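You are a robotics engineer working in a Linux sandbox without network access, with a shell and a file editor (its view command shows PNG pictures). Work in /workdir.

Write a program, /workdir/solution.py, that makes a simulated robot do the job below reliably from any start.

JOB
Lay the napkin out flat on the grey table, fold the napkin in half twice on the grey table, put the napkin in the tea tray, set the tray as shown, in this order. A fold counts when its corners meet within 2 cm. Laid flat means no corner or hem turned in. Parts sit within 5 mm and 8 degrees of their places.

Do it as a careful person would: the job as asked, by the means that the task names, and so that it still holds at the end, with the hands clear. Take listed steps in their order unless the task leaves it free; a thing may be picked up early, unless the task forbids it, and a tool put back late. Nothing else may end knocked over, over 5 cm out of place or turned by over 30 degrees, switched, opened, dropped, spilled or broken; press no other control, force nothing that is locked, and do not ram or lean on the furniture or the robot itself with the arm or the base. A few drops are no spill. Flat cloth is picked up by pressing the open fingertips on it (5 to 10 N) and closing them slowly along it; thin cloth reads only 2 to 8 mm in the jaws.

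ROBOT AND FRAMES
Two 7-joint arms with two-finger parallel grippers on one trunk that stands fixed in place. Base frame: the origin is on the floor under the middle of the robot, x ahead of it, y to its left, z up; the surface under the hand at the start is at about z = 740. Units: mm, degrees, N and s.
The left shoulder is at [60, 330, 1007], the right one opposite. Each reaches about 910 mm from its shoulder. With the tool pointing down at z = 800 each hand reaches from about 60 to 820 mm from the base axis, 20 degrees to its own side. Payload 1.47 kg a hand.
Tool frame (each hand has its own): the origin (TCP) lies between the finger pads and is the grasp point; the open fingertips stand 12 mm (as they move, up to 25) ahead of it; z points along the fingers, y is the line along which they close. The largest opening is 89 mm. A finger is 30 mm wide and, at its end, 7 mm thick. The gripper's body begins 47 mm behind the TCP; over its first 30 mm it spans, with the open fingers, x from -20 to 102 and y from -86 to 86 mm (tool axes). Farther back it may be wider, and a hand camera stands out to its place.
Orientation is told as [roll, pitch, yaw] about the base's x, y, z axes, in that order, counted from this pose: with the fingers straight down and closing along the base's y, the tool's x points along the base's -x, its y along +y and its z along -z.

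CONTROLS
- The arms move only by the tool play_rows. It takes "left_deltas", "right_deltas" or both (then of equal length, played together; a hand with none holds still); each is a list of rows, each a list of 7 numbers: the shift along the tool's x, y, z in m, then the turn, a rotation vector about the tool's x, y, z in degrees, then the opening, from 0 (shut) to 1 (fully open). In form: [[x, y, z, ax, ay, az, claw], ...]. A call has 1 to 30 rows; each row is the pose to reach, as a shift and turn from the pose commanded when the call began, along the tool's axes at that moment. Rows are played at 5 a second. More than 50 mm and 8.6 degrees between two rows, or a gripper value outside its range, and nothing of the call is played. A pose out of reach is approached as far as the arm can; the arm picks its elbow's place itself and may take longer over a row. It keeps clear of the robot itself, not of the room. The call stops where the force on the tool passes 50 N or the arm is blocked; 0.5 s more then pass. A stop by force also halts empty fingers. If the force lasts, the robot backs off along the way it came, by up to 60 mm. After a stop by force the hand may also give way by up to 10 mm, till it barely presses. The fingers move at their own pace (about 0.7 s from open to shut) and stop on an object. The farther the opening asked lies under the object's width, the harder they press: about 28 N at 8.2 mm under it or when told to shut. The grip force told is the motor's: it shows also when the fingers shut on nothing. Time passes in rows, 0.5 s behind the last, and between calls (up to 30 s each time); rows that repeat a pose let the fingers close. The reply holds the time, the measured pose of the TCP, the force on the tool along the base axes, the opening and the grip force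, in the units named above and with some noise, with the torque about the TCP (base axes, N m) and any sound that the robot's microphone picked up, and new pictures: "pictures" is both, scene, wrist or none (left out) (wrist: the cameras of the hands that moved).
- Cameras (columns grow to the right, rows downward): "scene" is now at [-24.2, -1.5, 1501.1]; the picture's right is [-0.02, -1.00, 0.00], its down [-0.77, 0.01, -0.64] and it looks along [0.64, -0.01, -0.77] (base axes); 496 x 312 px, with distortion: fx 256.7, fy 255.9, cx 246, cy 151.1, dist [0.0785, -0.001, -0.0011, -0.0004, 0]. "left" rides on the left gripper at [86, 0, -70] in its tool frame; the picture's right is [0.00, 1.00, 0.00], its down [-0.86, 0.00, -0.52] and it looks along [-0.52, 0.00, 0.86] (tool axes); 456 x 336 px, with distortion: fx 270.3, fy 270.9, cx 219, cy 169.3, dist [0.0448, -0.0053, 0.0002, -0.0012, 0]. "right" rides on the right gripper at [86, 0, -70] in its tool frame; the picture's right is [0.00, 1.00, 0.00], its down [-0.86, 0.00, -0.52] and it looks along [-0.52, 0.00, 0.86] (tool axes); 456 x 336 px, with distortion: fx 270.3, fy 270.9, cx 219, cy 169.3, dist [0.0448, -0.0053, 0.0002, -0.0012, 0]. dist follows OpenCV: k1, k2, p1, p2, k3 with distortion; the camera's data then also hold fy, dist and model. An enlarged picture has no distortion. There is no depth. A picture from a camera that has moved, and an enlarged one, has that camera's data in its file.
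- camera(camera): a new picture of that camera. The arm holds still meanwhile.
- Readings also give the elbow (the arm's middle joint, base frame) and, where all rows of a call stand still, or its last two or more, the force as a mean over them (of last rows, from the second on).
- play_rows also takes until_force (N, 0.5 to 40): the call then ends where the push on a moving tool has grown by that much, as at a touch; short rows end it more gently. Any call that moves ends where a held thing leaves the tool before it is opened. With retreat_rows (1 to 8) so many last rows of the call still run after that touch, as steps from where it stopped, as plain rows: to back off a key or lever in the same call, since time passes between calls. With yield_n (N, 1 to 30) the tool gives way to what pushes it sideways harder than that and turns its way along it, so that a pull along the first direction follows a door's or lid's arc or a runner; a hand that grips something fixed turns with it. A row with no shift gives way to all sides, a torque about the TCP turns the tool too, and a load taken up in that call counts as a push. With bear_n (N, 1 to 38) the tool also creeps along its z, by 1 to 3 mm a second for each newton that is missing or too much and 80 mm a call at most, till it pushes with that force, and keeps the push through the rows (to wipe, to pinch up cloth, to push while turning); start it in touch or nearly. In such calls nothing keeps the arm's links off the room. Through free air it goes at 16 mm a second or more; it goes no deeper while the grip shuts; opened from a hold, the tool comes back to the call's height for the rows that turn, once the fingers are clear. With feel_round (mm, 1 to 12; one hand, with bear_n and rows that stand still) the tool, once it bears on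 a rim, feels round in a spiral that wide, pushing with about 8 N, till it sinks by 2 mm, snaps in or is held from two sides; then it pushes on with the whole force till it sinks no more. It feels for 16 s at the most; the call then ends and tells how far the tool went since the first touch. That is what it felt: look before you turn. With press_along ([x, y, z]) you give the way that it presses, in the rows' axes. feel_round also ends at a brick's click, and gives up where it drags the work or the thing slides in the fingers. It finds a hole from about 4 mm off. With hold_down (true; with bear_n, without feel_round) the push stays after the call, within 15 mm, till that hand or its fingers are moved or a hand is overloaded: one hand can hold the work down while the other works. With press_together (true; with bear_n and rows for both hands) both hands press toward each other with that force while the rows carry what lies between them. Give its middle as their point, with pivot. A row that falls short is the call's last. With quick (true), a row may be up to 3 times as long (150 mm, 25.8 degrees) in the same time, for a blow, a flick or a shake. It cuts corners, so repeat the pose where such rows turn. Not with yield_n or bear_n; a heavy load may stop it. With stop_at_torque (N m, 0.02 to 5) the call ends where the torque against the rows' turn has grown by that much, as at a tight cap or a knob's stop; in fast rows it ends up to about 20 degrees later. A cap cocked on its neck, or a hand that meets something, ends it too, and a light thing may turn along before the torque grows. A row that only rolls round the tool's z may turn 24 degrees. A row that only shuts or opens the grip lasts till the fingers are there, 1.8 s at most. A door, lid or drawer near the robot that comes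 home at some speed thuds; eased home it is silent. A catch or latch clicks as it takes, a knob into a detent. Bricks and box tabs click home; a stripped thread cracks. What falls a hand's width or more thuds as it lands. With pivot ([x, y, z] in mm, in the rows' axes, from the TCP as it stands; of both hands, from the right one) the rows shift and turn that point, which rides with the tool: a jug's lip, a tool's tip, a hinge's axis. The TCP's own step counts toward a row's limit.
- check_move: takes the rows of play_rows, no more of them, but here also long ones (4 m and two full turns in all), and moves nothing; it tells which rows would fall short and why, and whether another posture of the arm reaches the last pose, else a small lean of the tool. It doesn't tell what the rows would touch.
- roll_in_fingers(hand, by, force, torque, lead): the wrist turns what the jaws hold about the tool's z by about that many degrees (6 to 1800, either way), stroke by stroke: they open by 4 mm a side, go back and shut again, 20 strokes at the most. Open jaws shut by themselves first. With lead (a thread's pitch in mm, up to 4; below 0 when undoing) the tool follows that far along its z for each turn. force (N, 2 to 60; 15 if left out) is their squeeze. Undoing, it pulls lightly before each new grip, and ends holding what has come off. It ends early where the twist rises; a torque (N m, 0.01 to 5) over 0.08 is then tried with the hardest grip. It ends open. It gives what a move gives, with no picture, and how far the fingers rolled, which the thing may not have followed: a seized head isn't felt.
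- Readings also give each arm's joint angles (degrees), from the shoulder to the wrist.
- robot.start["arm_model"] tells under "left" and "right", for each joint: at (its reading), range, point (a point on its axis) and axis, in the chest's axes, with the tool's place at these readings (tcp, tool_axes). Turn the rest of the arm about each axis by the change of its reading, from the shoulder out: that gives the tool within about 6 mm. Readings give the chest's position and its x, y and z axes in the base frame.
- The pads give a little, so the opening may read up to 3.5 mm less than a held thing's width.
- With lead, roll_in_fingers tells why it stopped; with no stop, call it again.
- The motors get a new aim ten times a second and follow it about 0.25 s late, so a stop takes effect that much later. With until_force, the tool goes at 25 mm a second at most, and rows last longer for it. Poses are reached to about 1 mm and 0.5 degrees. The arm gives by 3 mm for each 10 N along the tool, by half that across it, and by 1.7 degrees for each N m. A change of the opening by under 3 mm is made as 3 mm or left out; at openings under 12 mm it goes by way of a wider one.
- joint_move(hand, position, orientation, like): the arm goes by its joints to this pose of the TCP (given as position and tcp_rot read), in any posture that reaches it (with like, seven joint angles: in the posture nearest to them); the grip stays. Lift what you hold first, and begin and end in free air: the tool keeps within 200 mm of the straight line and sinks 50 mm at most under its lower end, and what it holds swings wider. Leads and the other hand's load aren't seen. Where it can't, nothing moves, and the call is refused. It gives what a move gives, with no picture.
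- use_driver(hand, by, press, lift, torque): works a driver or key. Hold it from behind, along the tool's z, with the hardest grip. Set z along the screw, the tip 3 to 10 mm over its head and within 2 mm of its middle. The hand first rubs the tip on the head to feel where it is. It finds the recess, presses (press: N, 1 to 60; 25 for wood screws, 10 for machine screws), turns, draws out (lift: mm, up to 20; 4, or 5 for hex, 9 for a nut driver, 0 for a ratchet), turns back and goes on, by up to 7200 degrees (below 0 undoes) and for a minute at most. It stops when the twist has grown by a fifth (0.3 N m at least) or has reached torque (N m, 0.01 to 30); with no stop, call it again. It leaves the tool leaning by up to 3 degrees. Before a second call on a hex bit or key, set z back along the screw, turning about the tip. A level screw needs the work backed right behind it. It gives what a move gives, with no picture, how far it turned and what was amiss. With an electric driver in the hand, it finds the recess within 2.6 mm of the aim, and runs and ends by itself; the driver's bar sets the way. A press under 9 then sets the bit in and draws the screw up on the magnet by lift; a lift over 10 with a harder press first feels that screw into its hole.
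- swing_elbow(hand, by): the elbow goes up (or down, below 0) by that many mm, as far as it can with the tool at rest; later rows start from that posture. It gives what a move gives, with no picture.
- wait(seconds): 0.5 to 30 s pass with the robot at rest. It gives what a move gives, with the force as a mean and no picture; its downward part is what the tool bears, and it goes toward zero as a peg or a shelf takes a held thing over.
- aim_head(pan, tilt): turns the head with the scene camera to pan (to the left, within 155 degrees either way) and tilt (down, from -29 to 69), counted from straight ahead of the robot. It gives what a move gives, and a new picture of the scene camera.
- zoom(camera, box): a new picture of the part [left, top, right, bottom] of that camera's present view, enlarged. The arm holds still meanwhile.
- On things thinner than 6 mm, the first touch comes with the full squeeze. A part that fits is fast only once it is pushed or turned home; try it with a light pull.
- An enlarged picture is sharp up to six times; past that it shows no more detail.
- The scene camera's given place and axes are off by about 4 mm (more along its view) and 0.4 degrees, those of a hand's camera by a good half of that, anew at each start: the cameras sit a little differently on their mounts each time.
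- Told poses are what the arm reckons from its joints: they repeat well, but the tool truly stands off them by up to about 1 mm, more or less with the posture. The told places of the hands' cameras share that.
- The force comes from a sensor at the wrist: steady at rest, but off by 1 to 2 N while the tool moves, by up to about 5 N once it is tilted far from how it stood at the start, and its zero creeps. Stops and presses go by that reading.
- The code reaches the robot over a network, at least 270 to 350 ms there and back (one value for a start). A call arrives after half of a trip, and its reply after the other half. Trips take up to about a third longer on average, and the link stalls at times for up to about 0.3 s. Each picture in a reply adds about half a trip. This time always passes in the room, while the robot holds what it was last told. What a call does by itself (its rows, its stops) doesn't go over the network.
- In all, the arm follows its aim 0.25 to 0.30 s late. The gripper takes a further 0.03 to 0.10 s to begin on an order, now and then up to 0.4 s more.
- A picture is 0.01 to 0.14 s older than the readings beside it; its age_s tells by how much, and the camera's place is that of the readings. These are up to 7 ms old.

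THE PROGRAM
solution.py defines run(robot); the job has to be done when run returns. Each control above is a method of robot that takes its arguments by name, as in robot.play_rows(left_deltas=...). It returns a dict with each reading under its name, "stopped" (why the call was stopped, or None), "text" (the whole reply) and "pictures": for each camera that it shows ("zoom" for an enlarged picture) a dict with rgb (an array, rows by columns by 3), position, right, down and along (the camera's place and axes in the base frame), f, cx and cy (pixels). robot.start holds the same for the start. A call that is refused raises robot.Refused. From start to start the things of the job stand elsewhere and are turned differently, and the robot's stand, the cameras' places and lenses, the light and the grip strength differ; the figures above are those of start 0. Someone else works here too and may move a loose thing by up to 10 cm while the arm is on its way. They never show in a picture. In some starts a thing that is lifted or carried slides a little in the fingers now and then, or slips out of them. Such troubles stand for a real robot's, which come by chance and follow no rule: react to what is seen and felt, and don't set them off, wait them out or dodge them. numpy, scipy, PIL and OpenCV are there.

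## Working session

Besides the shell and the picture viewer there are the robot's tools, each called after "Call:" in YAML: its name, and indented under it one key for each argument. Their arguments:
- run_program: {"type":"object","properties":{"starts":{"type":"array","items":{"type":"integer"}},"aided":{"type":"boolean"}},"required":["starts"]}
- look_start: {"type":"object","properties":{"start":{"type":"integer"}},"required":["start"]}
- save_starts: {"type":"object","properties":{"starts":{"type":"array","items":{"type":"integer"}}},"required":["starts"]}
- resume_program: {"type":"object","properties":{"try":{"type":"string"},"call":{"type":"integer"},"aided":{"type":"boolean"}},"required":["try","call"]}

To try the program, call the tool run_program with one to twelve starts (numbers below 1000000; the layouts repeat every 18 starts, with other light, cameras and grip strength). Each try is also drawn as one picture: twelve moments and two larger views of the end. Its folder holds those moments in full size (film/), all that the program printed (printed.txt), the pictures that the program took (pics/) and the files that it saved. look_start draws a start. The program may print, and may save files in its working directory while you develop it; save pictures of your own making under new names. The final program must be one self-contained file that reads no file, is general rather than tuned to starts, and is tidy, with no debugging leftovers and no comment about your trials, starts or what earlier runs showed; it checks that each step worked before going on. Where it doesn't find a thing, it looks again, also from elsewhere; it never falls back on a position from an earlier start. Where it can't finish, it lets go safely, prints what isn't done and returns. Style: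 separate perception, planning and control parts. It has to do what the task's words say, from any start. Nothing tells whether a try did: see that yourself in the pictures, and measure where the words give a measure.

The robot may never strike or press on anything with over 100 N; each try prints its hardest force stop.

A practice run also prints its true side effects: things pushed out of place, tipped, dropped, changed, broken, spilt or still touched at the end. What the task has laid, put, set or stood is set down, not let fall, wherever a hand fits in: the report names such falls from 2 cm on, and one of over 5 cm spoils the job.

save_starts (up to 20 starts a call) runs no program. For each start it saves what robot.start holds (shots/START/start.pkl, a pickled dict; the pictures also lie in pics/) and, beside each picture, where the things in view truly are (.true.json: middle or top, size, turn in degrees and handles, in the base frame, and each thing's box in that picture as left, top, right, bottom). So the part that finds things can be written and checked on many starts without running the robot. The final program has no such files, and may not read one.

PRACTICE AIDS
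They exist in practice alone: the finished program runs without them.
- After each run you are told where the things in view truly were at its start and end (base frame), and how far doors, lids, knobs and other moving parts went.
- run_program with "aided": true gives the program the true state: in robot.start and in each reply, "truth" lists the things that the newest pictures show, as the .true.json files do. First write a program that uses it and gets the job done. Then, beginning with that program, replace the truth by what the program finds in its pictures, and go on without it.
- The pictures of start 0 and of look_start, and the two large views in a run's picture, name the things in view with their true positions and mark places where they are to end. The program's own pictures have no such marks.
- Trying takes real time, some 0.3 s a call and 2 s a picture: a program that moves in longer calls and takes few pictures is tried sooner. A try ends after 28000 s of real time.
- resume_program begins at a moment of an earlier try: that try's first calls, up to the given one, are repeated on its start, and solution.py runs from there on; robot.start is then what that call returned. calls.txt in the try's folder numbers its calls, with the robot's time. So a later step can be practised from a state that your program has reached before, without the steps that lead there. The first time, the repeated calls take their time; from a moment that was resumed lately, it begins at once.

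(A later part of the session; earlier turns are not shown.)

```bash
cd /workdir && cat src/52_tray_steps.py; cat dev/hooks.py dev/e1.py dev/e_tray.py dev/mk.sh dev/looks.py dev/logs.sh dev/pics.py dev/lib.py
```

```text
# ----------------------------------------------------------------------------
# Steps: the tea set
# ----------------------------------------------------------------------------

SETTING = ((SAUCER, 1), (SAUCER, -1), (BEAKER, 1), (BEAKER, -1), (CADDY, 0))  # parts and their rings, in order
STANDS_ON = {SAUCER: WIDE_RING, BEAKER: SAUCER._replace(level=TRAY_FLOOR + SAUCER.height), CADDY: SMALL_RING}
GRIP_HEIGHT = 32.0   # of the fingertips over the table, on a beaker or the caddy
CARRY_HEIGHT = 80.0  # of a carried part's foot
ON_PLACE = 2.6       # how far off its place a part may be seen


class TrayWork:
    """Finds the tray and sets the parts on it, with the right hand."""

    def __init__(self, arms, room):
        self.arms, self.room = arms, room
        self.grey = self.tray = None
        self.parts = {}                  # for each kind, where such parts were last seen
        self.goals = {}                  # for each part and ring, the place measured for it

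    def picture(self):
        return self.arms.picture("right")

    def survey(self, wanted, name):
        """Looks over the table, from one place after another, until wanted gives something."""
        near = self.room.near
        for y in (-300, -520, -80, 140):
            self.arms.swing("right", camera_at(over_table([near + 140, y], 520), azimuth([300, y + 300]) * 0.8))
            picture = self.picture()
            self.grey = table_grey(picture, near) if self.grey is None else self.grey
            self.tray = find_tray(picture, self.grey, near) or self.tray
            self.parts = {kind: [place for place in find_circles(picture, self.grey, kind, picture["position"][:2], 420)
                                 if place[0] > near] for kind in (SAUCER, BEAKER)}
            self.parts[CADDY] = find_copper(picture, self.grey, near)
            found = wanted()
            if found:
                return found
        raise Failed(f"no {name} is to be seen")

    def find_tray(self):
        self.tray = None
        return self.survey(lambda: self.tray, "tray")

    def loose(self, kind, ring):
        """The parts of that kind that are not on another ring, the nearest to this one first."""
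        taken = [self.tray.ring(k) for other, k in SETTING[:SETTING.index((kind, ring))] if other is kind]
        return sorted((place for place in self.parts[kind] if all(distance(place, t) > 20 for t in taken)),
                      key=lambda place: distance(place, self.tray.ring(ring)))

    def calibrate(self):
        """Sees the small ring with the hand turned two ways: the difference tells how the camera sits."""
        ring, pictures, places = self.find_tray().ring(0), [], []
        for turn in (-25, 65):
            self.arms.go("right", camera_at(over_table(ring, 250), headings_at(ring)[0] + turn))
            pictures.append(self.picture())
            places += find_circles(pictures[-1], self.grey, SMALL_RING, ring, 15)[:1]
        if len(places) < 2:
            raise Failed("the small ring is not where the tray was seen")
        self.arms.calibrate("right", pictures, places)

    def locate(self, kind, place):
        """Looks closely at the part near a place. Gives the part and the picture from above it."""
        for _ in range(2):
            pose = view_from_above(place)
            self.arms.go("right", pose)
            picture = self.picture()
            if kind is CADDY:
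                self.arms.go("right", tcp_at(over_table(place, 140), pose[3], pose[4:6] * 0.1 + lean_to_reach(
                    "right", over_table(place, 120)), FULL_OPEN))
                part = find_caddy([picture, self.picture()], place)
            else:
                part = next(map(Part, find_circles(picture, self.grey, kind, place, 45)), None)
            if part is None:
                break
            if distance(part.place, place) < 20:
                return part, picture
            place = part.place
        raise Failed(f"the {kind.name} is not where it was seen")

    def shut_on(self, kind, pose):
        width = 2 * kind.radius
        self.arms.go("right", *[opened(pose, width + change) for change in (8, 3, -2, -9, -9, -9)])
        if not -5 < self.arms.width("right") - width < 4:
            raise Failed(f"the {kind.name} is not in the fingers")

    def pick(self, kind, place, heading, lean, play):
        """Takes an upright part. Gives the most by which its foot may lie under the fingertips."""
        def above(height):
            return opened(holding(kind, place, height, heading, lean), 2 * kind.radius + play)

        self.arms.go("right", above(110), above(24 if kind is SAUCER else 74))
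        met = self.arms.creep("right", above(-8 if kind is SAUCER else GRIP_HEIGHT))
        pose = self.arms.pose("right")
        if kind is SAUCER and met and pose[2] < above(10)[2]:
            pose = shifted(self.arms.measured("right"), [0, 0, 1.5 + play / 4])
        elif met:
            raise Failed(f"a finger met something beside the {kind.name}")
        self.shut_on(kind, pose)
        return pose[2] - above(0)[2]

    def set_down(self, kind, pose):
        """Lowers the held part towards the pose until it rests, and lets go of it."""
        if not self.arms.creep("right", pose):
            raise Failed(f"the {kind.name} met no ground")
        pose = self.arms.measured("right")
        self.arms.go("right", *[opened(pose, 2 * kind.radius + change) for change in (-2, 3, 9, 9)])
        back = -55 * axes_of(pose)[:, 2] if np.hypot(*pose[4:6]) > 25 else np.zeros(3)
        pose = opened(shifted(pose, back), 2 * kind.radius + 9)
        self.arms.go("right", pose, shifted(pose, [0, 0, TABLE + 130 - pose[2]]), step=25)

    def stand_up(self, caddy):
        """Takes the fallen caddy from its lid's side and stands it on the free table. Tells where."""
        def grasp(point, heading, lean, opening):
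            return tcp_at(point - 12 * tool_axes(heading, lean * unit(heading))[:, 2], heading, lean * unit(heading), opening)

        heading, lean, width = azimuth(caddy.axis), -min(caddy.tilt, 30), 2 * CADDY.radius
        point = caddy.centre + 6 * caddy.axis
        pose = grasp(point, heading, lean, width + 18)
        back = -axes_of(pose)[:, 2]
        self.arms.go("right", shifted(pose, 45 * back + [0, 0, 70]), shifted(pose, 45 * back))
        if self.arms.creep("right", pose):
            raise Failed("a finger met something beside the caddy")
        self.shut_on(CADDY, pose)
        spot = np.array([self.room.near + 150, max(self.room.right + 60, 40)])
        facing, lifted = headings_at(spot)[0], grasp(point + [0, 0, 70], heading, lean, width - 9)
        high, low, down = (grasp(over_table(spot, height), facing, lean + caddy.tilt, width - 9) for height in (100, 48, 24))
        self.arms.go("right", lifted, high, low, step=35, turn=6)
        self.set_down(CADDY, down)
        return spot

    def aim(self, kind, ring):
        """Looks down on the ring, or the saucer, that the part is to stand on. Tells its middle."""
        for _ in range(2):
            place = self.tray.ring(ring)
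            pose = view_from_above(place)
            self.arms.go("right", shifted(pose, [*-25 * unit(pose[3]), 0]))
            for centre in find_circles(self.picture(), self.grey, STANDS_ON[kind], place, 30, 0.45):
                return centre
            self.find_tray()
        raise Failed(f"the place for the {kind.name} is not to be seen")

    def carry(self, kind, part, picture, ring, goal):
        """Takes an upright part to the goal on its ring and sets it down. Tells the goal as last seen."""
        facing = (self.tray.row + 90) % 180 - 90
        lean = 1.15 * np.linalg.norm(lean_to_reach("right", over_table(goal, CARRY_HEIGHT + GRIP_HEIGHT)))
        if distance(part.place, goal) < 20:
            heading, play = facing, 10
        else:
            others = [place for places in self.parts.values() for place in places if distance(place, part.place) > 35]
            ground = partial(ground_heights, picture, self.grey)
            heading, play = grasp_heading(kind, part.place, lean, others, ground), 16
        depth = self.pick(kind, part.place, heading, lean, play)

        def held(place, foot, heading=facing):
            return opened(holding(kind, place, foot + depth, heading, lean), 2 * kind.radius - 9)

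        self.arms.go("right", held(part.place, CARRY_HEIGHT, heading), held(goal, CARRY_HEIGHT), step=35, turn=7)
        if not find_circles(self.picture(), self.grey, STANDS_ON[kind], goal, 7, 0.35):
            goal = self.aim(kind, ring)
        self.arms.go("right", held(goal, CARRY_HEIGHT), held(goal, 22), step=30)
        self.set_down(kind, held(goal, -14))
        return goal

    def set_part(self, kind, ring):
        """Brings a part to its ring, and corrects it until it is seen to sit there."""
        place = self.survey(lambda: self.loose(kind, ring), kind.name)[0]
        goal = self.goals.get((kind, ring)) if distance(place, self.tray.ring(ring)) < 25 else None
        goal = self.aim(kind, ring) if goal is None else goal
        for _ in range(5):
            self.goals[kind, ring] = goal
            part, picture = self.locate(kind, place)
            if part.tilt > 8:
                place = self.stand_up(part)
            elif distance(part.place, goal) < ON_PLACE:
                return
            else:
                place = goal = self.carry(kind, part, picture, ring, goal)
        raise Failed(f"the {kind.name} does not sit in its place")
# ---- development hooks ----
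import pickle,time
np.set_printoptions(precision=1,suppress=True,linewidth=200)
LOG=open('log.txt','a')
def log(*a): print(*a,file=LOG,flush=True)
_note=Arms.note
def note(s,r):
    s.n=getattr(s,'n',0)+1
    if r.get('stopped') and 'as much as was asked' not in r['stopped']: log('STOPPED',s.n,r['stopped'])
    for l in r['text'].split('\n'):
        if 'reach' in l or 'sound' in l or 'heard' in l: log('NOTE',s.n,l[:170])
    return _note(s,r)
Arms.note=note
def truth(a,name): return [t for t in a.readings.get('truth',[]) if t['name']==name]
def tc(a):
    t=truth(a,'napkin'); return np.array(t[0]['own_corners']) if t else np.zeros((4,3))
def rel(a,tag):
    t=truth(a,'napkin')
    log(tag,'n',getattr(a,'n',0),'t',a.readings['time'],*([(tc(a)-[0,0,740]).astype(int).tolist(),t[0]['lies_open'],t[0]['top_z']] if t else []),'w',a.width('left'),a.width('right'))
def show(a,h,tag=''):
    st=a.readings; log(tag,h,'n',getattr(a,'n',0),a.measured(h),'F',st[h+'_ft_force'],'w',a.width(h),'j',np.round(st[h+'_joint angles']).astype(int).tolist())
_look=NapkinWork.look
def look(s,*a,**k):
    _look(s,*a,**k); rel(s.arms,'look'); S=s.sheet; c=s.cloth
    log('sheet',S.centre,S.size,round(S.angle,1),round(S.worst_gap,1),c.whole,S.white_side)
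    pickle.dump(dict(pic=c.view.picture,truth=s.arms.readings.get('truth')),open(f'look_{s.arms.n:03d}.pkl','wb'))
NapkinWork.look=look
def after(cls,name):
    f=getattr(cls,name)
    def g(s,*a,**k):
        r=f(s,*a,**k); rel(s.arms,name+(' '+str(r) if isinstance(r,(bool,np.bool_)) else '')); return r
    setattr(cls,name,g)
def true_lane(a):
    ys=[t['centre'][1]+(175 if t['name'] in('cup board',) else 168 if t['name']=='tea tray' else 30) for t in a.readings['truth'] if 'centre' in t and t['name'] not in('napkin','tea tray leaflet')]
    return max(max(ys)+28+147,70)
def guarded(f):
    def run(robot):
        import traceback
        try: f(robot)
        except Exception: log(traceback.format_exc()[-600:]); print('EXC')
    return run
def start_no():
    import os
    return int(os.getcwd().split('start')[-1])
def gaps(a,tag=''):
    C=tc(a); D=np.linalg.norm(C[:,None]-C[None],axis=2)
    if D.max()<100: log('GAPS'+tag,round(D.max(),1),(C-C[C[:,2].argmin()]).astype(int).tolist()); return
    D[np.eye(4)>0]=999; o=np.argsort(-C[:,1]); lo=[i for i in (0,3)]
    log('GAPS'+tag,D.min(1)[[o[0],o[-1]]],[(C[i]-C[D[i].argmin()]).astype(int).tolist() for i in lo])
def true_room(a):
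    T=truth(a,'grey table')[0]['top']; near=T[0]-339.5
    return Room(near,min(near+385,850),true_lane(a)-147,T[1]+600)
def parts(a):
    T=a.readings.get('truth',[]); tr=[t for t in T if t['name']=='tea tray' and 'centre' in t]
    return [(t['name'].split()[-1][0],[int(v) for v in t['centre']],t['tilt']) for t in T if t['name'] in('red saucer','green tea beaker','copper tea caddy')]
def traced(cls,name,fmt=lambda r:''):
    f=getattr(cls,name)
    def g(s,*a,**k):
        r=f(s,*a,**k); log(name,'n',s.arms.n,'t',s.arms.readings['time'],*[x.name for x in a if isinstance(x,Kind)],fmt(r),'w',s.arms.width('right')); return r
    setattr(cls,name,g)
traced(TrayWork,'locate',lambda r:f'{r[0].centre} {r[0].tilt:.0f}')
traced(TrayWork,'pick',lambda r:round(r,1)); traced(TrayWork,'carry',str); traced(TrayWork,'stand_up'); traced(TrayWork,'set_part'); traced(TrayWork,'survey',str)
_pic=Arms.picture
def pic(s,c):
    p=_pic(s,c); pickle.dump(dict(pic=p,truth=s.readings.get('truth')),open(f'pic_{s.n:03d}.pkl','wb')); return p
Arms.picture=pic
for m in ('pinch',): after(NapkinWork,m)
def stow(w,tray,V):
    a=w.arms; off,turn,op=V
    spot=np.array([w.room.near+110,max(w.room.right+90,60)])
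    w.drag(Grip(w.sheet.centre,90+w.sheet.angle),Grip(spot,90),80); gaps(a,'d')
    a.swing('left',PARKED['left']); S=w.sheet; h=S.angle+turn; u=unit(h+90 if turn==0 else h+90)
    w.pinch({'right':Grip(S.centre+off*u,h)},op); 
    f=tray.row+turn; u=unit(f+90); rest=73+off-op/2
    def pose(p,z,o=0): q=over_table(p,z); return pinch_at(q,f,lean_to_reach('right',q),o)
    p0=a.pose('right'); p0[2]=740+rest+75; end=tray.bed+off*u
    if off==0: way=[pose(end,rest+50),pose(end,20)]
    else: way=[pose(end-(rest+10)*u,rest+50),pose(end-(rest+10)*u,rest+15),pose(end-25*u,35),pose(end,20)]
    a.go('right',p0,way[0],step=30); a.picture('left'); rel(a,'carried')
    a.go('right',*way[1:],step=15); 
    if off==0: a.go('right',*[pose(end,12)]*3,*[pose(end,12,o) for o in np.linspace(0,op,12)],bear_n=3)
    else: a.go('right',pose(end,18,14),pose(end+5*u,18,26),pose(end+25*u,30,26),step=15)
    a.rise(['right'],100)
    a.go('right',camera_at(over_table(tray.bed-[30,0],300),0)); p=a.picture('right'); rel(a,'stowed'); gaps(a,'3')
    pickle.dump(dict(pic=p,truth=a.readings.get('truth')),open(f'look_{a.n:03d}.pkl','wb'))
@guarded
def run(robot):
    a=Arms(robot); w=NapkinWork(a); w.room=true_room(a); c=np.array(truth(a,'napkin')[0]['centre'][:2])
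    t=TrayWork(a,w.room); a.swing('left',PARKED['left']); tray=t.find_tray()
    a.swing('right',PARKED['right']); a.swing('left',camera_at(over_table([470,280],520),0)); a.picture('left')
    w.look(c)
    w.flatten(); C=tc(a); log('FLAT',np.round(np.linalg.norm(C-np.roll(C,-1,0),axis=1)),C[:,2]-740)
    w.calibrate(); log('cal',a.camera_error['left'],w.sheet.centre-tc(a).mean(0)[:2])
    w.fold_once(); gaps(a,'1')
    w.fold_again(); gaps(a,'2')
    stow(w,tray,[(0,0,70),(0,90,70),(36,0,50),(36,90,50)][start_no()//18%4])
@guarded
def run(robot):
    a=Arms(robot); room=true_room(a); a.swing('left',PARKED['left']); w=TrayWork(a,room)
    w.calibrate(); log('cal',w.camera_error)
    for kind,k in SETTING:
        for i in range(3):
            try: w.set_part(kind,k); break
            except Failed as e:
                log('FAIL',a.n,e); a.go('right',opened(a.pose('right'),80)); a.rise(['right'],90)
    w.find_tray()
    tr=[t for t in a.readings['truth'] if t['name']=='tea tray' and 'centre' in t][0]; T=Tray(np.array(tr['centre'][:2]),tr['yaw']+90)
    log('END',[(n,round(min(distance(c[:2],T.ring(k)) for k in (-1,0,1)),1),c[2],t) for n,c,t in parts(a)])
#!/bin/bash
cd /workdir; cat src/*.py dev/hooks.py dev/e1.py > solution.py; python3 -m py_compile solution.py; date
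exec(open('/workdir/dev/lib.py').read())
# looks.py RUN index(es) cols size
run=sys.argv[1]; idx=eval(sys.argv[2]); cols=int(sys.argv[3]); sc=float(sys.argv[4]) if len(sys.argv)>4 else 1.5
ims=[];L=[]
for d in sorted([d for r in run.split(',') for d in glob.glob(f'/workdir/runs/{r}*')],key=lambda d:int(d.split('start')[-1])):
    fs=sorted(glob.glob(d+'/look_*.pkl'))
    for i in (range(len(fs)) if idx is None else idx):
        if not -len(fs)<=i<len(fs): continue
        D=pickle.load(open(fs[i],'rb')); p=D['pic']; v=TopView(p,np.array(p["position"])+[30,0,0],230,sc); im=v.rgb[:,:,::-1].copy()
        im=up(im)
        for t in D['truth'] or []:
            if t['name']=='napkin':
                for k,q in enumerate(t['own_corners']):
                    u=(len(im)-1-v.pixel(q[:2])[::-1]).round().astype(int).tolist(); cv2.circle(im,u,3,(0,0,255),1); cv2.putText(im,f'{k}:{int(q[2]-740)}',(u[0]+5,u[1]),0,0.35,(255,0,0),1)
        ims.append(im); L.append(d.split('start')[-1]+' '+fs[i][-7:-4])
grid(ims,cols,L)
#!/bin/bash
# logs.sh RUN pattern [width]
cd /workdir; for d in $(ls -d runs/$1* | sort -t t -k3 -n); do echo "== ${d##*start}"; grep -E "$2" $d/log.txt | cut -c1-${3:-150} | sed 's/, /,/g'; done
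exec(open('/workdir/dev/lib.py').read())
ims=[];L=[]
for a in sys.argv[2:]:
    r,s,n=a.split(':'); f=sorted(glob.glob(f'/workdir/runs/{r}_start{s}/pic_*.pkl'),key=lambda f:abs(int(f[-7:-4])-int(n)))[0]
    ims.append(pickle.load(open(f,'rb'))['pic']['rgb'][:,:,::-1]); L.append(f'{s}:{f[-7:-4]}')
grid(ims,int(sys.argv[1]),L)
import glob,pickle,sys,os
exec(''.join(open(f).read() for f in sorted(glob.glob('/workdir/src/*.py'))))
np.set_printoptions(precision=1,suppress=True,linewidth=200)
def up(im): return np.ascontiguousarray(np.swapaxes(im,0,1)[::-1,::-1])
def dot(view,im,p,col=(0,0,255),r=3,th=1): cv2.circle(im,tuple(np.round(view.pixel(p[:2])).astype(int).tolist()),r,col,th)
def grid(ims,cols,labels=None,out='/workdir/tmp/a.png'):
    ims=[i.copy() for i in ims]
    for i,l in zip(ims,labels or []): cv2.putText(i,l,(3,13),0,0.45,(0,0,0),3); cv2.putText(i,l,(3,13),0,0.45,(0,255,255),1)
    while len(ims)%cols: ims.append(ims[0]*0)
    cv2.imwrite(out,np.vstack([np.hstack(ims[i:i+cols]) for i in range(0,len(ims),cols)]))
```

View /workdir/start0/pics/000_scene.png

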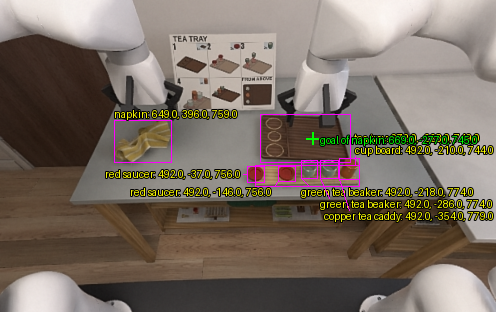

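```bash
cd /workdir && ls runs | tail -13 && bash dev/logs.sh 039 'FLAT|GAPS|cal |pinch|Failed|Slipped' 200
```

```text
038_start35
039_start21
039_start22
039_start24
039_start44
039_start46
039_start48
039_start65
039_start68
039_start71
039_start72
039_start73
039_start74
== 21
FLAT [290. 289. 292. 285.] [12.  1.  1.  8.]
cal [ 0.8 -1.5] [0.  1.7]
pinch n 56 t 138.2 [[404,345,10],[615,319,1],[571,27,1],[369,55,8]] 0.72 781.0 w 10.5 2.7
GAPS1 [30.2 29.4] [[-25,17,0],[24,17,0]]
GAPS2 48.4 [[-26,23,15],[6,18,2],[0,0,0],[20,21,0]]
GAPSd 47.8 [[-26,23,16],[3,19,2],[0,0,0],[19,22,0]]
pinch n 86 t 221.3 [[402,65,24],[409,57,3],[408,39,1],[432,62,1]] 0.18 794.0 w 88.7 7.1
GAPS3 [ 69.5 261.5] [[147,-216,-11],[89,-2,18]]
== 22
    w.flatten(); C=tc(a); log('FLAT',np.round(np.linalg.norm(C-np.roll(C,-1,0),axis=1)),C[:,2]-740)
    raise Failed("the napkin does not come flat")
<run_path>.Failed: the napkin does not come flat
== 24
FLAT [288. 294. 296. 287.] [12.  2.  1.  1.]
cal [-0.2 -3. ] [2.6 0.6]
pinch n 58 t 132.9 [[471,250,12],[684,213,2],[612,-75,1],[413,-35,1]] 0.73 792.0 w 2.4 2.4
GAPS1 [3.6 7. ] [[-3,-2,0],[7,0,0]]
GAPS2 17.9 [[-4,-8,11],[1,-8,2],[0,0,0],[6,2,0]]
GAPSd 17.9 [[-4,-7,11],[1,-7,2],[0,0,0],[6,3,0]]
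pinch n 88 t 216.4 [[464,-1,12],[466,-7,3],[467,-4,1],[479,-2,2]] 0.19 793.0 w 88.7 10.5
GAPS3 94.2 [[22,-26,5],[24,-9,1],[0,0,0],[18,68,1]]
== 44
FLAT [292. 291. 292. 292.] [1. 1. 1. 9.]
cal [-0.3  0.7] [-1.4  0. ]
pinch n 62 t 150.4 [[556,335,1],[762,308,1],[721,18,1],[521,45,9]] 0.71 784.0 w 3.2 3.2
GAPS1 [27.5 17. ] [[-23,15,1],[11,13,0]]
GAPS2 40.0 [[-27,-2,7],[1,6,2],[0,0,0],[9,14,0]]
GAPSd 41.7 [[-29,-3,7],[0,7,2],[0,0,0],[8,15,0]]
pinch n 92 t 240.9 [[625,77,6],[641,74,4],[641,61,3],[647,70,1]] 0.2 791.0 w 88.8 7.7
GAPS3 [96.  22.4] [[-22,1,4],[-53,80,-1]]
== 46
FLAT [292. 291. 294. 290.] [11.  1.  1.  1.]
cal [-3.   0.3] [-0.3  1.8]
pinch n 75 t 172.4 [[345,211,10],[543,249,1],[610,-36,1],[400,-75,1]] 0.72 786.0 w 3.2 12.0
GAPS1 [10.3 47.6] [[9,-4,3],[-45,7,14]]
GAPS2 43.2 [[-6,16,8],[-14,6,3],[0,0,0],[-42,10,1]]
GAPSd 43.7 [[-9,15,8],[-15,5,3],[0,0,0],[-43,8,1]]
pinch n 105 t 254.8 [[493,38,8],[486,29,3],[501,23,1],[457,28,2]] 0.18 799.0 w 88.8 4.8
GAPS3 48.0 [[0,28,10],[-12,10,1],[0,0,0],[-44,11,1]]
== 48
FLAT [291. 293. 295. 286.] [1. 1. 1. 1.]
cal [ 0.1 -1.4] [1.3 0.8]
pinch n 60 t 140.2 [[540,282,1],[741,238,1],[672,-49,1],[458,2,1]] 0.73 791.0 w 2.8 11.2
GAPS1 [17.5 16.4] [[-17,4,0],[12,10,5]]
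GAPS2 33.6 [[-17,-4,6],[-1,-3,1],[0,0,0],[13,11,4]]
GAPSd 32.7 [[-16,-4,6],[0,-2,1],[0,0,0],[13,11,4]]
pinch n 90 t 226.5 [[529,13,4],[531,-2,2],[530,-1,1],[544,9,6]] 0.2 793.0 w 88.8 3.9
GAPS3 88.6 [[54,-58,5],[47,-75,3],[46,-72,1],[0,0,0]]
== 65
FLAT [290. 294. 295. 285.] [6. 1. 1. 1.]
cal [-1.1  1.2] [2.6 1.9]
  File "solution.py",line 898,in pinch
    raise Slipped("what was held has slipped out")
<run_path>.Slipped: what was held has slipped out
== 68
FLAT [290. 293. 295. 290.] [1. 1. 1. 1.]
cal [-2. -0.] [ 3.4 -0. ]
pinch n 58 t 129.7 [[475,290,1],[667,263,1],[619,-28,1],[417,4,1]] 0.68 790.0 w 2.4 3.2
GAPS1 [12.3  5.1] [[-12,2,-2],[5,1,0]]
GAPS2 10.9 [[-10,3,3],[-3,3,2],[-3,1,1],[0,0,0]]
GAPSd 10.9 [[-10,3,3],[-3,3,2],[-3,0,1],[0,0,0]]
pinch n 88 t 210.8 [[434,-23,8],[463,-14,3],[464,-17,1],[474,-14,2]] 0.2 803.0 w 88.8 4.4
GAPS3 [126.3  47.1] [[-46,-10,0],[24,124,1]]
== 71
FLAT [287. 293. 293. 286.] [4. 1. 1. 1.]
cal [ 2.9 -2.9] [-1.4 -0.8]
pinch n 56 t 135.0 [[465,275,3],[642,232,1],[563,-51,1],[374,10,1]] 0.65 790.0 w 2.3 2.0
GAPS1 [11.4 10.8] [[-10,-5,-2],[-4,10,0]]
GAPS2 15.7 [[-11,9,3],[1,-1,1],[0,0,0],[-8,3,0]]
GAPSd 12.4 [[-7,6,3],[3,-1,1],[0,0,0],[1,6,0]]
pinch n 92 t 242.3 [[391,-6,4],[404,-13,2],[402,-13,1],[404,-7,1]] 0.2 798.0 w 88.8 5.2
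GAPS3 [99.5 28.1] [[-28,-1,2],[-17,98,-3]]
== 72
FLAT [289. 294. 294. 288.] [6. 1. 1. 1.]
cal [ 3.2 -0.2] [-0.1  1.3]
pinch n 58 t 139.4 [[578,358,3],[781,325,1],[739,34,1],[527,68,1]] 0.73 787.0 w 11.6 2.0
GAPS1 [17.  33.2] [[-12,-12,0],[-32,-9,0]]
GAPS2 29.4 [[-18,7,4],[0,0,0],[8,4,0],[-21,-1,0]]
GAPSd 29.4 [[-19,6,4],[0,0,0],[8,4,0],[-21,-1,0]]
pinch n 88 t 230.0 [[575,80,36],[603,72,1],[610,75,1],[579,56,1]] 0.18 793.0 w 88.8 4.0
GAPS3 71.4 [[-21,-28,2],[0,0,0],[3,9,0],[-28,43,0]]
== 73
FLAT [291. 293. 295. 288.] [ 2.  1.  1. 11.]
cal [0.7 0.7] [ 0.9 -0.9]
pinch n 56 t 135.1 [[534,256,1],[739,215,1],[668,-71,1],[472,-28,11]] 0.7 788.0 w 3.6 2.0
GAPS1 [19.2  8.6] [[-19,3,0],[7,5,0]]
GAPS2 28.0 [[-20,-5,5],[0,-4,1],[0,0,0],[6,4,0]]
GAPSd 40.9 [[-33,-8,3],[0,-4,2],[0,0,0],[6,4,0]]
pinch n 86 t 232.8 [[494,20,4],[521,-1,3],[530,5,2],[533,0,1]] 0.17 803.0 w 88.8 3.2
GAPS3 [115.3  29.1] [[-28,8,1],[-72,90,0]]
== 74
FLAT [289. 293. 293. 287.] [9. 2. 1. 1.]
cal [-2.4  1.5] [1.9 1.2]
pinch n 58 t 136.6 [[503,257,9],[716,197,2],[614,-80,1],[421,-22,1]] 0.73 791.0 w 2.4 3.2
GAPS1 [33.  32.5] [[-32,8,0],[-18,27,2]]
GAPS2 38.9 [[-22,-3,10],[11,1,1],[0,0,0],[-21,23,4]]
GAPSd 39.1 [[-34,-4,7],[0,0,0],[-9,0,0],[-30,25,2]]
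pinch n 88 t 224.5 [[463,16,8],[492,20,1],[484,21,1],[466,42,11]] 0.16 795.0 w 88.8 10.0
GAPS3 53.9 [[-32,-9,4],[0,0,0],[-10,2,0],[-41,35,1]]
```

```bash
cd /workdir && cat runs/039_start68/log.txt | cut -c1-220; ls runs/039_start68; ls tmp/src_pinch; cat shots/0/pics/*scene*.true.json | head -c 3000
```

```text
survey n 3 t 7.2 Tray(centre=array([ 603.9, -396. ]), row=np.float64(-1.788109329905808)) w 88.8
look n 8 t 13.1 [[435, 300, 1], [527, 342, 8], [579, 199, 1], [416, 203, 1]] 0.36 797.0 w 88.8 88.8
sheet [488.5 245.8] [208.1 212. ] -36.7 77.9 True 0
look n 14 t 26.7 [[441, 294, 5], [553, 265, 1], [623, 1, 1], [437, 40, 2]] 0.62 776.0 w 88.8 88.8
sheet [507.4 130.2] [238.4 311.5] -1.5 67.9 True 2
look n 20 t 40.3 [[468, 420, 1], [638, 413, 1], [662, 124, 1], [461, 130, 1]] 0.64 759.0 w 88.8 88.8
sheet [560.7 274.3] [188.2 291.9] -2.4 15.0 True 2
look n 26 t 54.3 [[339, 256, 1], [555, 285, 1], [644, 9, 1], [353, -36, 1]] 0.87 771.0 w 88.4 88.8
sheet [486.8 123.3] [276.9 294. ] 6.0 46.4 True 2
look n 35 t 71.6 [[301, 245, 1], [582, 327, 1], [644, 43, 1], [366, -32, 1]] 0.95 748.0 w 88.8 88.8
sheet [477.5 148.6] [287.9 282.8] 13.8 11.4 True 2
look n 43 t 87.2 [[341, 402, 1], [629, 366, 1], [573, 82, 1], [294, 130, -18]] 0.95 752.0 w 88.8 88.8
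sheet [462.6 250. ] [284. 289.] -10.7 11.5 True 2
look n 49 t 100.5 [[425, 293, 1], [713, 255, 1], [666, -34, 1], [374, 8, 1]] 0.98 745.0 w 88.4 88.8
sheet [547.7 133.2] [292.3 290.5] -9.3 7.6 True 2
FLAT [290. 293. 295. 290.] [1. 1. 1. 1.]
look n 51 t 104.7 [[425, 293, 1], [713, 255, 1], [666, -34, 1], [374, 8, 1]] 0.98 745.0 w 88.4 88.8
sheet [549.7 131.5] [291.9 289.5] -9.2 6.9 True 2
look n 53 t 108.9 [[425, 293, 1], [713, 255, 1], [666, -34, 1], [374, 8, 1]] 0.98 745.0 w 88.4 88.8
sheet [547.9 132.9] [292.4 290.3] -9.4 7.7 True 2
look n 55 t 110.8 [[425, 293, 1], [713, 255, 1], [666, -34, 1], [374, 8, 1]] 0.98 745.0 w 88.4 88.8
sheet [547.9 130.5] [292.5 290.4] -9.3 7.4 True 2
cal [-2. -0.] [ 3.4 -0. ]
pinch n 58 t 129.7 [[475, 290, 1], [667, 263, 1], [619, -28, 1], [417, 4, 1]] 0.68 790.0 w 2.4 3.2
look n 64 t 145.8 [[485, 261, 1], [497, 259, 3], [495, -34, 1], [500, -33, 1]] 0.48 756.0 w 88.8 88.8
sheet [435.2 113.1] [140.1 295.6] 0.8 6.5 True 0
GAPS1 [12.3  5.1] [[-12, 2, -2], [5, 1, 0]]
look n 70 t 159.5 [[455, 433, -8], [461, 433, -6], [463, 141, 2], [467, 140, 1]] 0.47 755.0 w 88.8 88.8
sheet [403.9 287.7] [138.4 291.8] 0.8 7.2 True 0
edge 0.0
grip2 n 73 t 169.7 [[455, 435, -2], [461, 435, 0], [464, 143, 2], [468, 141, 1]] 0.47 756.0 w 2.0 88.8
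look n 78 t 182.1 [[458, 144, 4], [465, 144, 3], [465, 142, 2], [468, 141, 1]] 0.24 759.0 w 88.8 88.8
sheet [403.7 214.3] [142.1 145.7] -0.2 9.1 True 0
GAPS2 10.9 [[-10, 3, 3], [-3, 3, 2], [-3, 1, 1], [0, 0, 0]]
look n 84 t 195.1 [[477, -9, 4], [484, -9, 3], [484, -12, 2], [487, -12, 1]] 0.24 760.0 w 88.8 88.8
sheet [422.5  59.3] [140.7 145.9] 0.4 8.9 True 0
GAPSd 10.9 [[-10, 3, 3], [-3, 3, 2], [-3, 0, 1], [0, 0, 0]]
pinch n 88 t 210.8 [[434, -23, 8], [463, -14, 3], [464, -17, 1], [474, -14, 2]] 0.2 803.0 w 88.8 4.4
carried n 90 t 216.5 [[707, -515, 96], [675, -512, 45], [668, -518, 42], [697, -400, 8]] 0.12 904.0 w 88.8 4.4
stowed n 95 t 226.9 [[609, -533, 6], [655, -519, 7], [655, -523, 6], [679, -395, 8]] 0.24 778.0 w 88.8 88.4
GAPS3 [126.3  47.1] [[-46, -10, 0], [24, 124, 1]]
calls.txt
film
film.png
log.txt
look_008.pkl
look_014.pkl
look_020.pkl
look_026.pkl
look_035.pkl
look_043.pkl
look_049.pkl
look_051.pkl
look_053.pkl
look_055.pkl
look_064.pkl
look_070.pkl
look_078.pkl
look_084.pkl
look_095.pkl
pic_003.pkl
pic_006.pkl
pic_008.pkl
pic_014.pkl
pic_020.pkl
pic_026.pkl
pic_033.pkl
pic_035.pkl
pic_041.pkl
pic_043.pkl
pic_049.pkl
pic_051.pkl
pic_053.pkl
pic_055.pkl
pic_064.pkl
pic_070.pkl
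pic_078.pkl
pic_084.pkl
pic_090.pkl
pic_095.pkl
pics
printed.txt
solution.py
00_head.py
10_geometry.py
20_pictures.py
22_napkin.py
30_planning.py
40_control.py
50_napkin_steps.py
{"time_s": 0.0, "things": [{"name": "napkin", "centre": [649.0, 396.0, 759.0], "corners": [[561.0, 403.0, 747.0], [667.0, 293.0, 750.0], [771.0, 357.0, 750.0], [635.0, 484.0, 752.0]], "top_z": 799.0, "own_corners": [[604.0, 395.0, 742.0], [635.0, 484.0, 752.0], [712.0, 349.0, 785.0], [630.0, 299.0, 741.0]], "lies_open": 0.28, "box": [114, 120, 171, 162]}, {"name": "grey table", "top": [750.0, -35.0, 740.0], "size": [1190.0, 670.0], "yaw": 90.0}, {"name": "tea tray", "top": [669.0, -277.0, 745.0], "size": [208.0, 218.0], "yaw": -94.0}, {"name": "tea tray", "centre": [672.0, -228.0, 749.0], "size": [320.0, 230.0, 18.0], "yaw": -94.0, "tilt": 0, "foot_top_z": [740.0, 758.0], "box": [260, 114, 350, 162]}, {"name": "red saucer", "centre": [492.0, -37.0, 756.0], "size": [58.0, 58.0, 14.0], "yaw": -118.0, "tilt": 0, "foot_top_z": [749.0, 762.0], "box": [247, 166, 264, 182]}, {"name": "green tea beaker", "centre": [492.0, -218.0, 774.0], "size": [49.0, 48.0, 50.0], "yaw": -90.0, "tilt": 0, "foot_top_z": [749.0, 799.0], "box": [301, 160, 317, 178]}, {"name": "red saucer", "centre": [492.0, -146.0, 756.0], "size": [58.0, 58.0, 14.0], "yaw": -90.0, "tilt": 0, "foot_top_z": [749.0, 762.0], "box": [278, 166, 295, 181]}, {"name": "green tea beaker", "centre": [492.0, -286.0, 774.0], "size": [49.0, 48.0, 50.0], "yaw": -90.0, "tilt": 0, "foot_top_z": [749.0, 799.0], "box": [320, 160, 338, 178]}, {"name": "copper tea caddy", "centre": [492.0, -354.0, 779.0], "size": [44.0, 44.0, 60.0], "yaw": -90.0, "tilt": 0, "foot_top_z": [749.0, 809.0], "box": [339, 158, 359, 179]}, {"name": "cup board", "centre": [492.0, -210.0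, 744.0], "size": [350.0, 80.0, 9.0], "yaw": -90.0, "tilt": 0, "foot_top_z": [740.0, 749.0], "box": [255, 165, 359, 186]}]}
```

```bash
cd /workdir && cat tmp/src_pinch/50_napkin_steps.py | cut -c1-170; ls tmp; ls runs | cut -d_ -f1 | uniq -c | tr '\n' ' '
```

```text
# ----------------------------------------------------------------------------
# Steps: the napkin
# ----------------------------------------------------------------------------

PARKED = {"left": tcp_at([400, 400, 1050], 0, opening=FULL_OPEN),
          "right": tcp_at([430, -260, 1000], 30, opening=FULL_OPEN)}
VIEW_HEIGHT = 390.0
SCOOP_LEAN = 12.0
OVERHANG = 17.0


class NapkinWork:
    """Spreads, folds and stows the napkin."""

    def __init__(self, arms):
        self.arms = arms
        self.near = self.left = None  # the table's edges
        self.lane = None              # y along which the napkin is spread
        self.cloth = None             # the napkin as last seen

    def look(self, centre):
        """Looks down on the napkin with the left hand's camera."""
        self.arms.go("right", PARKED["right"])
        for _ in range(3):
            self.arms.swing("left", camera_at(over_table(centre - [35, 0], VIEW_HEIGHT), 0))
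            picture = self.arms.picture("left")
            self.cloth = find_cloth(TopView(picture, picture["position"], 330, fingers=True))
            if self.cloth is None or self.cloth.whole:
                break
            centre = self.cloth.centre
        if self.cloth is None:
            raise Failed("the napkin is not to be seen")
        return self.cloth

    def slide(self, starts, goals, opening):
        """Presses the fingertips on the cloth and draws it over the table."""
        def tips(hand, grip, height):
            lean = lean_to_reach(hand, over_table(grip.place, 0))
            return tips_at(over_table(grip.place, height), grip.heading, lean, opening)

        self.arms.move({h: [tips(h, starts[h], 80), tips(h, starts[h], 8)] for h in starts})
        self.arms.move({h: [tips(h, starts[h], 3)] * 4 + [tips(h, goals[h], 3)] * 2 for h in starts},
                       step=18, turn=5, bear_n=4)
        self.arms.rise(starts, 70)

    def pinch(self, grips):
        """Pinches the cloth up with both hands at once. Tells whether both hold it."""
        def tips(hand, height, opening=PINCH_OPENING):
            return opened(tips_at(over_table(grips[hand].place, height), grips[hand].heading, opening=PINCH_OPENING), opening)

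        self.arms.move({h: [tips(h, 130), tips(h, 8)] for h in grips})
        closing = [PINCH_OPENING] * 5 + list(np.linspace(PINCH_OPENING, 0, 11))
        self.arms.move({h: [tips(h, 3, opening) for opening in closing] for h in grips}, bear_n=7)
        self.arms.rise(grips, 50)
        return all(self.arms.width(h) > 0.7 for h in grips)

    def feel_near_edge(self):
        """Touches the near edge with the finger that is to pass along it, and corrects the seen edge."""
        y = self.lane - 200
        start = [lower_finger_at(over_table([self.near(y) - 16, y], height), 90, (SCOOP_LEAN, 0), 86) for height in (70, -9)]
        self.arms.go("right", *start)
        touched = self.arms.touch("right", [30, 0, 0])
        if touched is None:
            raise Failed("the table's near edge is not where it was seen")
        self.arms.go("right", *start[::-1])
        return touched[0] - start[1][0] - 16

    def scoop(self, ys):
        """Takes the hem that overhangs the near edge by its faces: the lower finger lifts it, the other shuts on it."""
        def poses(hand, *path):
            edge = self.near(ys[hand]) + self.near_error
            return [lower_finger_at(over_table([edge + inward, ys[hand]], height), 90, (SCOOP_LEAN, 0), opening)
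                    for inward, height, opening in path]

        self.arms.move({h: poses(h, (-32, 30, 86), (-32, -14, 86)) for h in ys})
        self.arms.move({h: poses(h, (-14, -15, 86), (-2, 2, 86), (3, 5, 86),
                                 *[(4, 5, opening) for opening in (70, 54, 38, 24, 12, 0, 0, 0)]) for h in ys}, step=7)
        return all(self.arms.width(h) > 0.5 for h in ys)

    def take_near_hem(self, inboard):
        """Slides the near hem over the table's edge and takes it by its faces, a hand near each corner."""
        hem = near_hem(self.cloth, inboard)
        half = distance(hem["left"].place, hem["right"].place) / 2
        ys = {"left": self.lane + half, "right": self.lane - half}
        self.slide({h: Grip(hem[h].place + 42 * unit(hem[h].heading), hem[h].heading + 90) for h in HANDS},
                   {h: Grip([self.near(ys[h]) + 42 - OVERHANG, ys[h]], 90) for h in HANDS}, 0)
        return self.scoop(ys)

    def hang(self, heading):
        """Lifts the cloth that both hands hold and pulls it taut between them."""
        left, right = (self.arms.pose(h) for h in HANDS)
        middle, span = (left[:2] + right[:2]) / 2, left[:2] - right[:2]
        goal = np.array([self.near(self.lane) + 110, self.lane])
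        ways = {h: [] for h in HANDS}
        for share in np.linspace(0.2, 1, 5):
            centre = middle + share * (goal - middle)
            half = np.linalg.norm(span) / 2 * unit(azimuth(span) + share * (90 - azimuth(span)))
            for hand, start, side in (("left", left, 1), ("right", right, -1)):
                height = start[2] + share * (TABLE + 330 - start[2])
                ways[hand].append(tcp_at([*(centre + side * half), height], start[3] + share * (heading - start[3])))
        self.arms.move(ways, step=35)
        more = (NAPKIN - np.linalg.norm(span)) / 2
        self.arms.move({h: [shifted(ways[h][-1], [0, side * more, 0])] for h, side in zip(HANDS, (1, -1))},
                       step=2, until_force=2.0)

    def draw_over_edge(self, end):
        """Lets the cloth hang beyond the near edge and draws it over that edge onto the table."""
        held = {h: self.arms.measured(h) for h in HANDS}
        half = (held["left"][1] - held["right"][1] - 6) / 2

        def poses(inward, height, back):
            points = {h: over_table([self.near(self.lane) + inward, self.lane + side * half], height)
                      for h, side in zip(HANDS, (1, -1))}
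            return {h: pinch_at(points[h], held[h][3], lean_back(h, points[h], back)) for h in HANDS}

        path = [poses(*p) for p in ((60, 335, 0), (-45, 335, 10), (-45, 335, 10), (-45, 205, 15), (0, 125, 25),
                                    (150, 55, 25), (end, 18, 25))]
        self.arms.move({h: [p[h] for p in path] for h in HANDS}, step=30)
        self.let_go()

    def let_go(self):
        """Opens on a hem held low over the table; the rear finger tips it forward on the way up."""
        poses = {h: self.arms.pose(h) for h in HANDS}
        path = ((0, 0, 12), (4, 0, 24), (10, 1, 28), (24, 8, 28), (36, 35, 28), (30, 90, 40))
        self.arms.move({h: [opened(shifted(poses[h], [on, 0, up]), opening) for on, up, opening in path] for h in HANDS}, step=20)

    def straighten_hem(self):
        """Draws the two ends of the longest free hem apart, so that it lies across the lane."""
        for hand, side in (("right", -1), ("left", 1)):
            end = hem_ends(self.cloth, 25, 25)[hand]
            goal = np.array([self.near(self.lane) + 200, self.lane + side * 120])
            self.slide({"left": Grip(end.place, end.heading)}, {"left": Grip(goal, 0)}, 20)
            self.look(np.array([self.near(self.lane) + 150, self.lane + 20]))

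    def spread_from_hem(self, inset):
        """Takes the crumpled napkin by a free hem and draws it out over the table's edge."""
        self.straighten_hem()
        if not self.pinch(hem_ends(self.cloth, 38, inset)):
            self.arms.rise(HANDS, 60, 50)
            return
        self.hang(0)
        self.draw_over_edge(310)

    def spread_from_corners(self):
        """Takes the napkin by its near corners and draws it out over the table's edge."""
        if not self.take_near_hem(18):
            self.arms.rise(HANDS, 60, 50)
            return
        self.hang(90)
        self.draw_over_edge(310)


a.png
b.png
pics.py
sc0.png
sc1.png
src_pinch
t.py
t2.py
t3.py
      1 002       1 003       2 004       1 005       1 006       1 007       1 008       1 009       1 010       1 011       1 012       1 013       1 014       1 015       1 016       1 017       1 018       1 019       1 020       1 021       1 022       1 023       1 024       1 025       9 026       8 027       6 028       8 029      12 030       1 031       1 032       1 033      12 034      12 035       6 038      12 039 
```

```bash
cd /workdir && for r in $(ls runs | cut -d_ -f1 | uniq); do n=$(cat runs/${r}_*/log.txt 2>/dev/null | grep -c GAPS); echo "$r: $(cat runs/${r}_*/log.txt 2>/dev/null | grep -E '^GAPS1|^GAPS ' | awk '{print $2,$3,$4}' | tr -d '[' | sed 's/\].*//' | tr '\n' '|')"; done
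```

```text
002: 
003: 
004: 
005: 
006: 
007: 
008: 
009: 
010: 
011: 
012: 
013: 
014: 
015: 
016: 
017: 
018: 
019: 
020: 
021: 
022: 
023: 
024: 
025: 
026: 
027: 
028: 
029: 
030:  30.6 140.4|286.1 284.3 284.3|159.2 159.2 273.1|30.9 30.9 46.6|29.2 29.2 46.|22.4 22.4 35.9| 33.7 33.7| 21.1 164.5| 70.8 70.8| 10.4 176.3|
031: 
032: 
033: 24.8 24.8 11.2|
034: 12.4 2.2|36.1 34.1| 3.7 39.6| 6.7 29.4| 4.1 13.7| 9.4 32.3| 1.4 11.4|2.2 1.4|2.4 5. |15. 6.|21.9 44.3|
035: 
038: 
039: 30.2 29.4|3.6 7. |27.5 17. |10.3 47.6|17.5 16.4|12.3 5.1|11.4 10.8|17. 33.2|19.2 8.6|33. 32.5|
```

```bash
cd /workdir && python3 dev/looks.py 039 '[-5]' 4 1.3 && bash dev/logs.sh 034 'GAPS1|pinch|FLAT' 130
```

```text
== 0
FLAT
pinch True n 47 t 116.5 [[590,366,5],[812,311,1],[739,28,1],[513,83,1]] 0.78 791.0 w 7.5 2.0
GAPS1 [12.4  2.2] [[-12,3,-1],[-2,-1,0]]
== 1
FLAT
pinch True n 45 t 110.9 [[533,265,1],[765,199,1],[675,-81,1],[449,-14,10]] 0.81 787.0 w 1.5 2.0
GAPS1 [36.1 34.1] [[-30,20,0],[29,18,0]]
== 2
FLAT
pinch True n 49 t 121.1 [[472,260,5],[709,210,1],[630,-74,1],[407,-23,1]] 0.8 791.0 w 2.0 11.6
GAPS1 [ 1.4 11.4] [[1,0,-1],[8,4,7]]
== 3
FLAT
pinch True n 45 t 119.1 [[440,380,11],[672,318,1],[588,34,1],[358,102,5]] 0.83 792.0 w 2.1 2.1
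GAPS1 [2.2 1.4] [[0,-2,-1],[-1,-1,0]]
== 4
FLAT
pinch True n 47 t 126.2 [[528,306,1],[764,251,1],[678,-31,1],[462,22,1]] 0.8 792.0 w 1.9 1.9
GAPS1 [2.4 5. ] [[-2,-1,-1],[5,0,0]]
== 5
    w.flatten(); log('FLAT')
== 6
FLAT
pinch True n 47 t 112.5 [[475,262,11],[693,221,1],[638,-67,1],[407,-21,1]] 0.78 791.0 w 1.9 1.9
GAPS1 [15.  6.] [[-12,9,-1],[0,6,0]]
== 8
FLAT
pinch True n 51 t 129.9 [[562,330,2],[787,295,1],[742,9,1],[518,43,9]] 0.77 789.0 w 2.0 2.0
GAPS1 [21.9 44.3] [[-20,9,0],[-44,-5,-1]]
== 10
FLAT
pinch True n 45 t 106.9 [[425,230,5],[663,226,1],[651,-68,1],[438,-33,1]] 0.82 790.0 w 1.9 1.9
GAPS1 [ 3.7 39.6] [[-3,-2,-1],[-27,29,1]]
== 12
FLAT
pinch True n 26 t 72.0 [[399,234,1],[640,233,1],[638,-60,1],[407,-53,1]] 0.8 791.0 w 2.1 11.2
GAPS1 [ 6.7 29.4] [[4,-2,-5],[-21,16,-13]]
== 14
FLAT
pinch True n 49 t 111.9 [[456,307,1],[695,258,1],[630,-31,1],[402,16,1]] 0.81 792.0 w 2.0 11.2
GAPS1 [ 4.1 13.7] [[0,4,-1],[13,3,3]]
== 17
FLAT
pinch True n 45 t 109.0 [[422,275,1],[651,217,2],[570,-67,1],[336,-6,1]] 0.82 791.0 w 2.1 2.1
GAPS1 [ 9.4 32.3] [[-6,7,-2],[30,8,9]]
```

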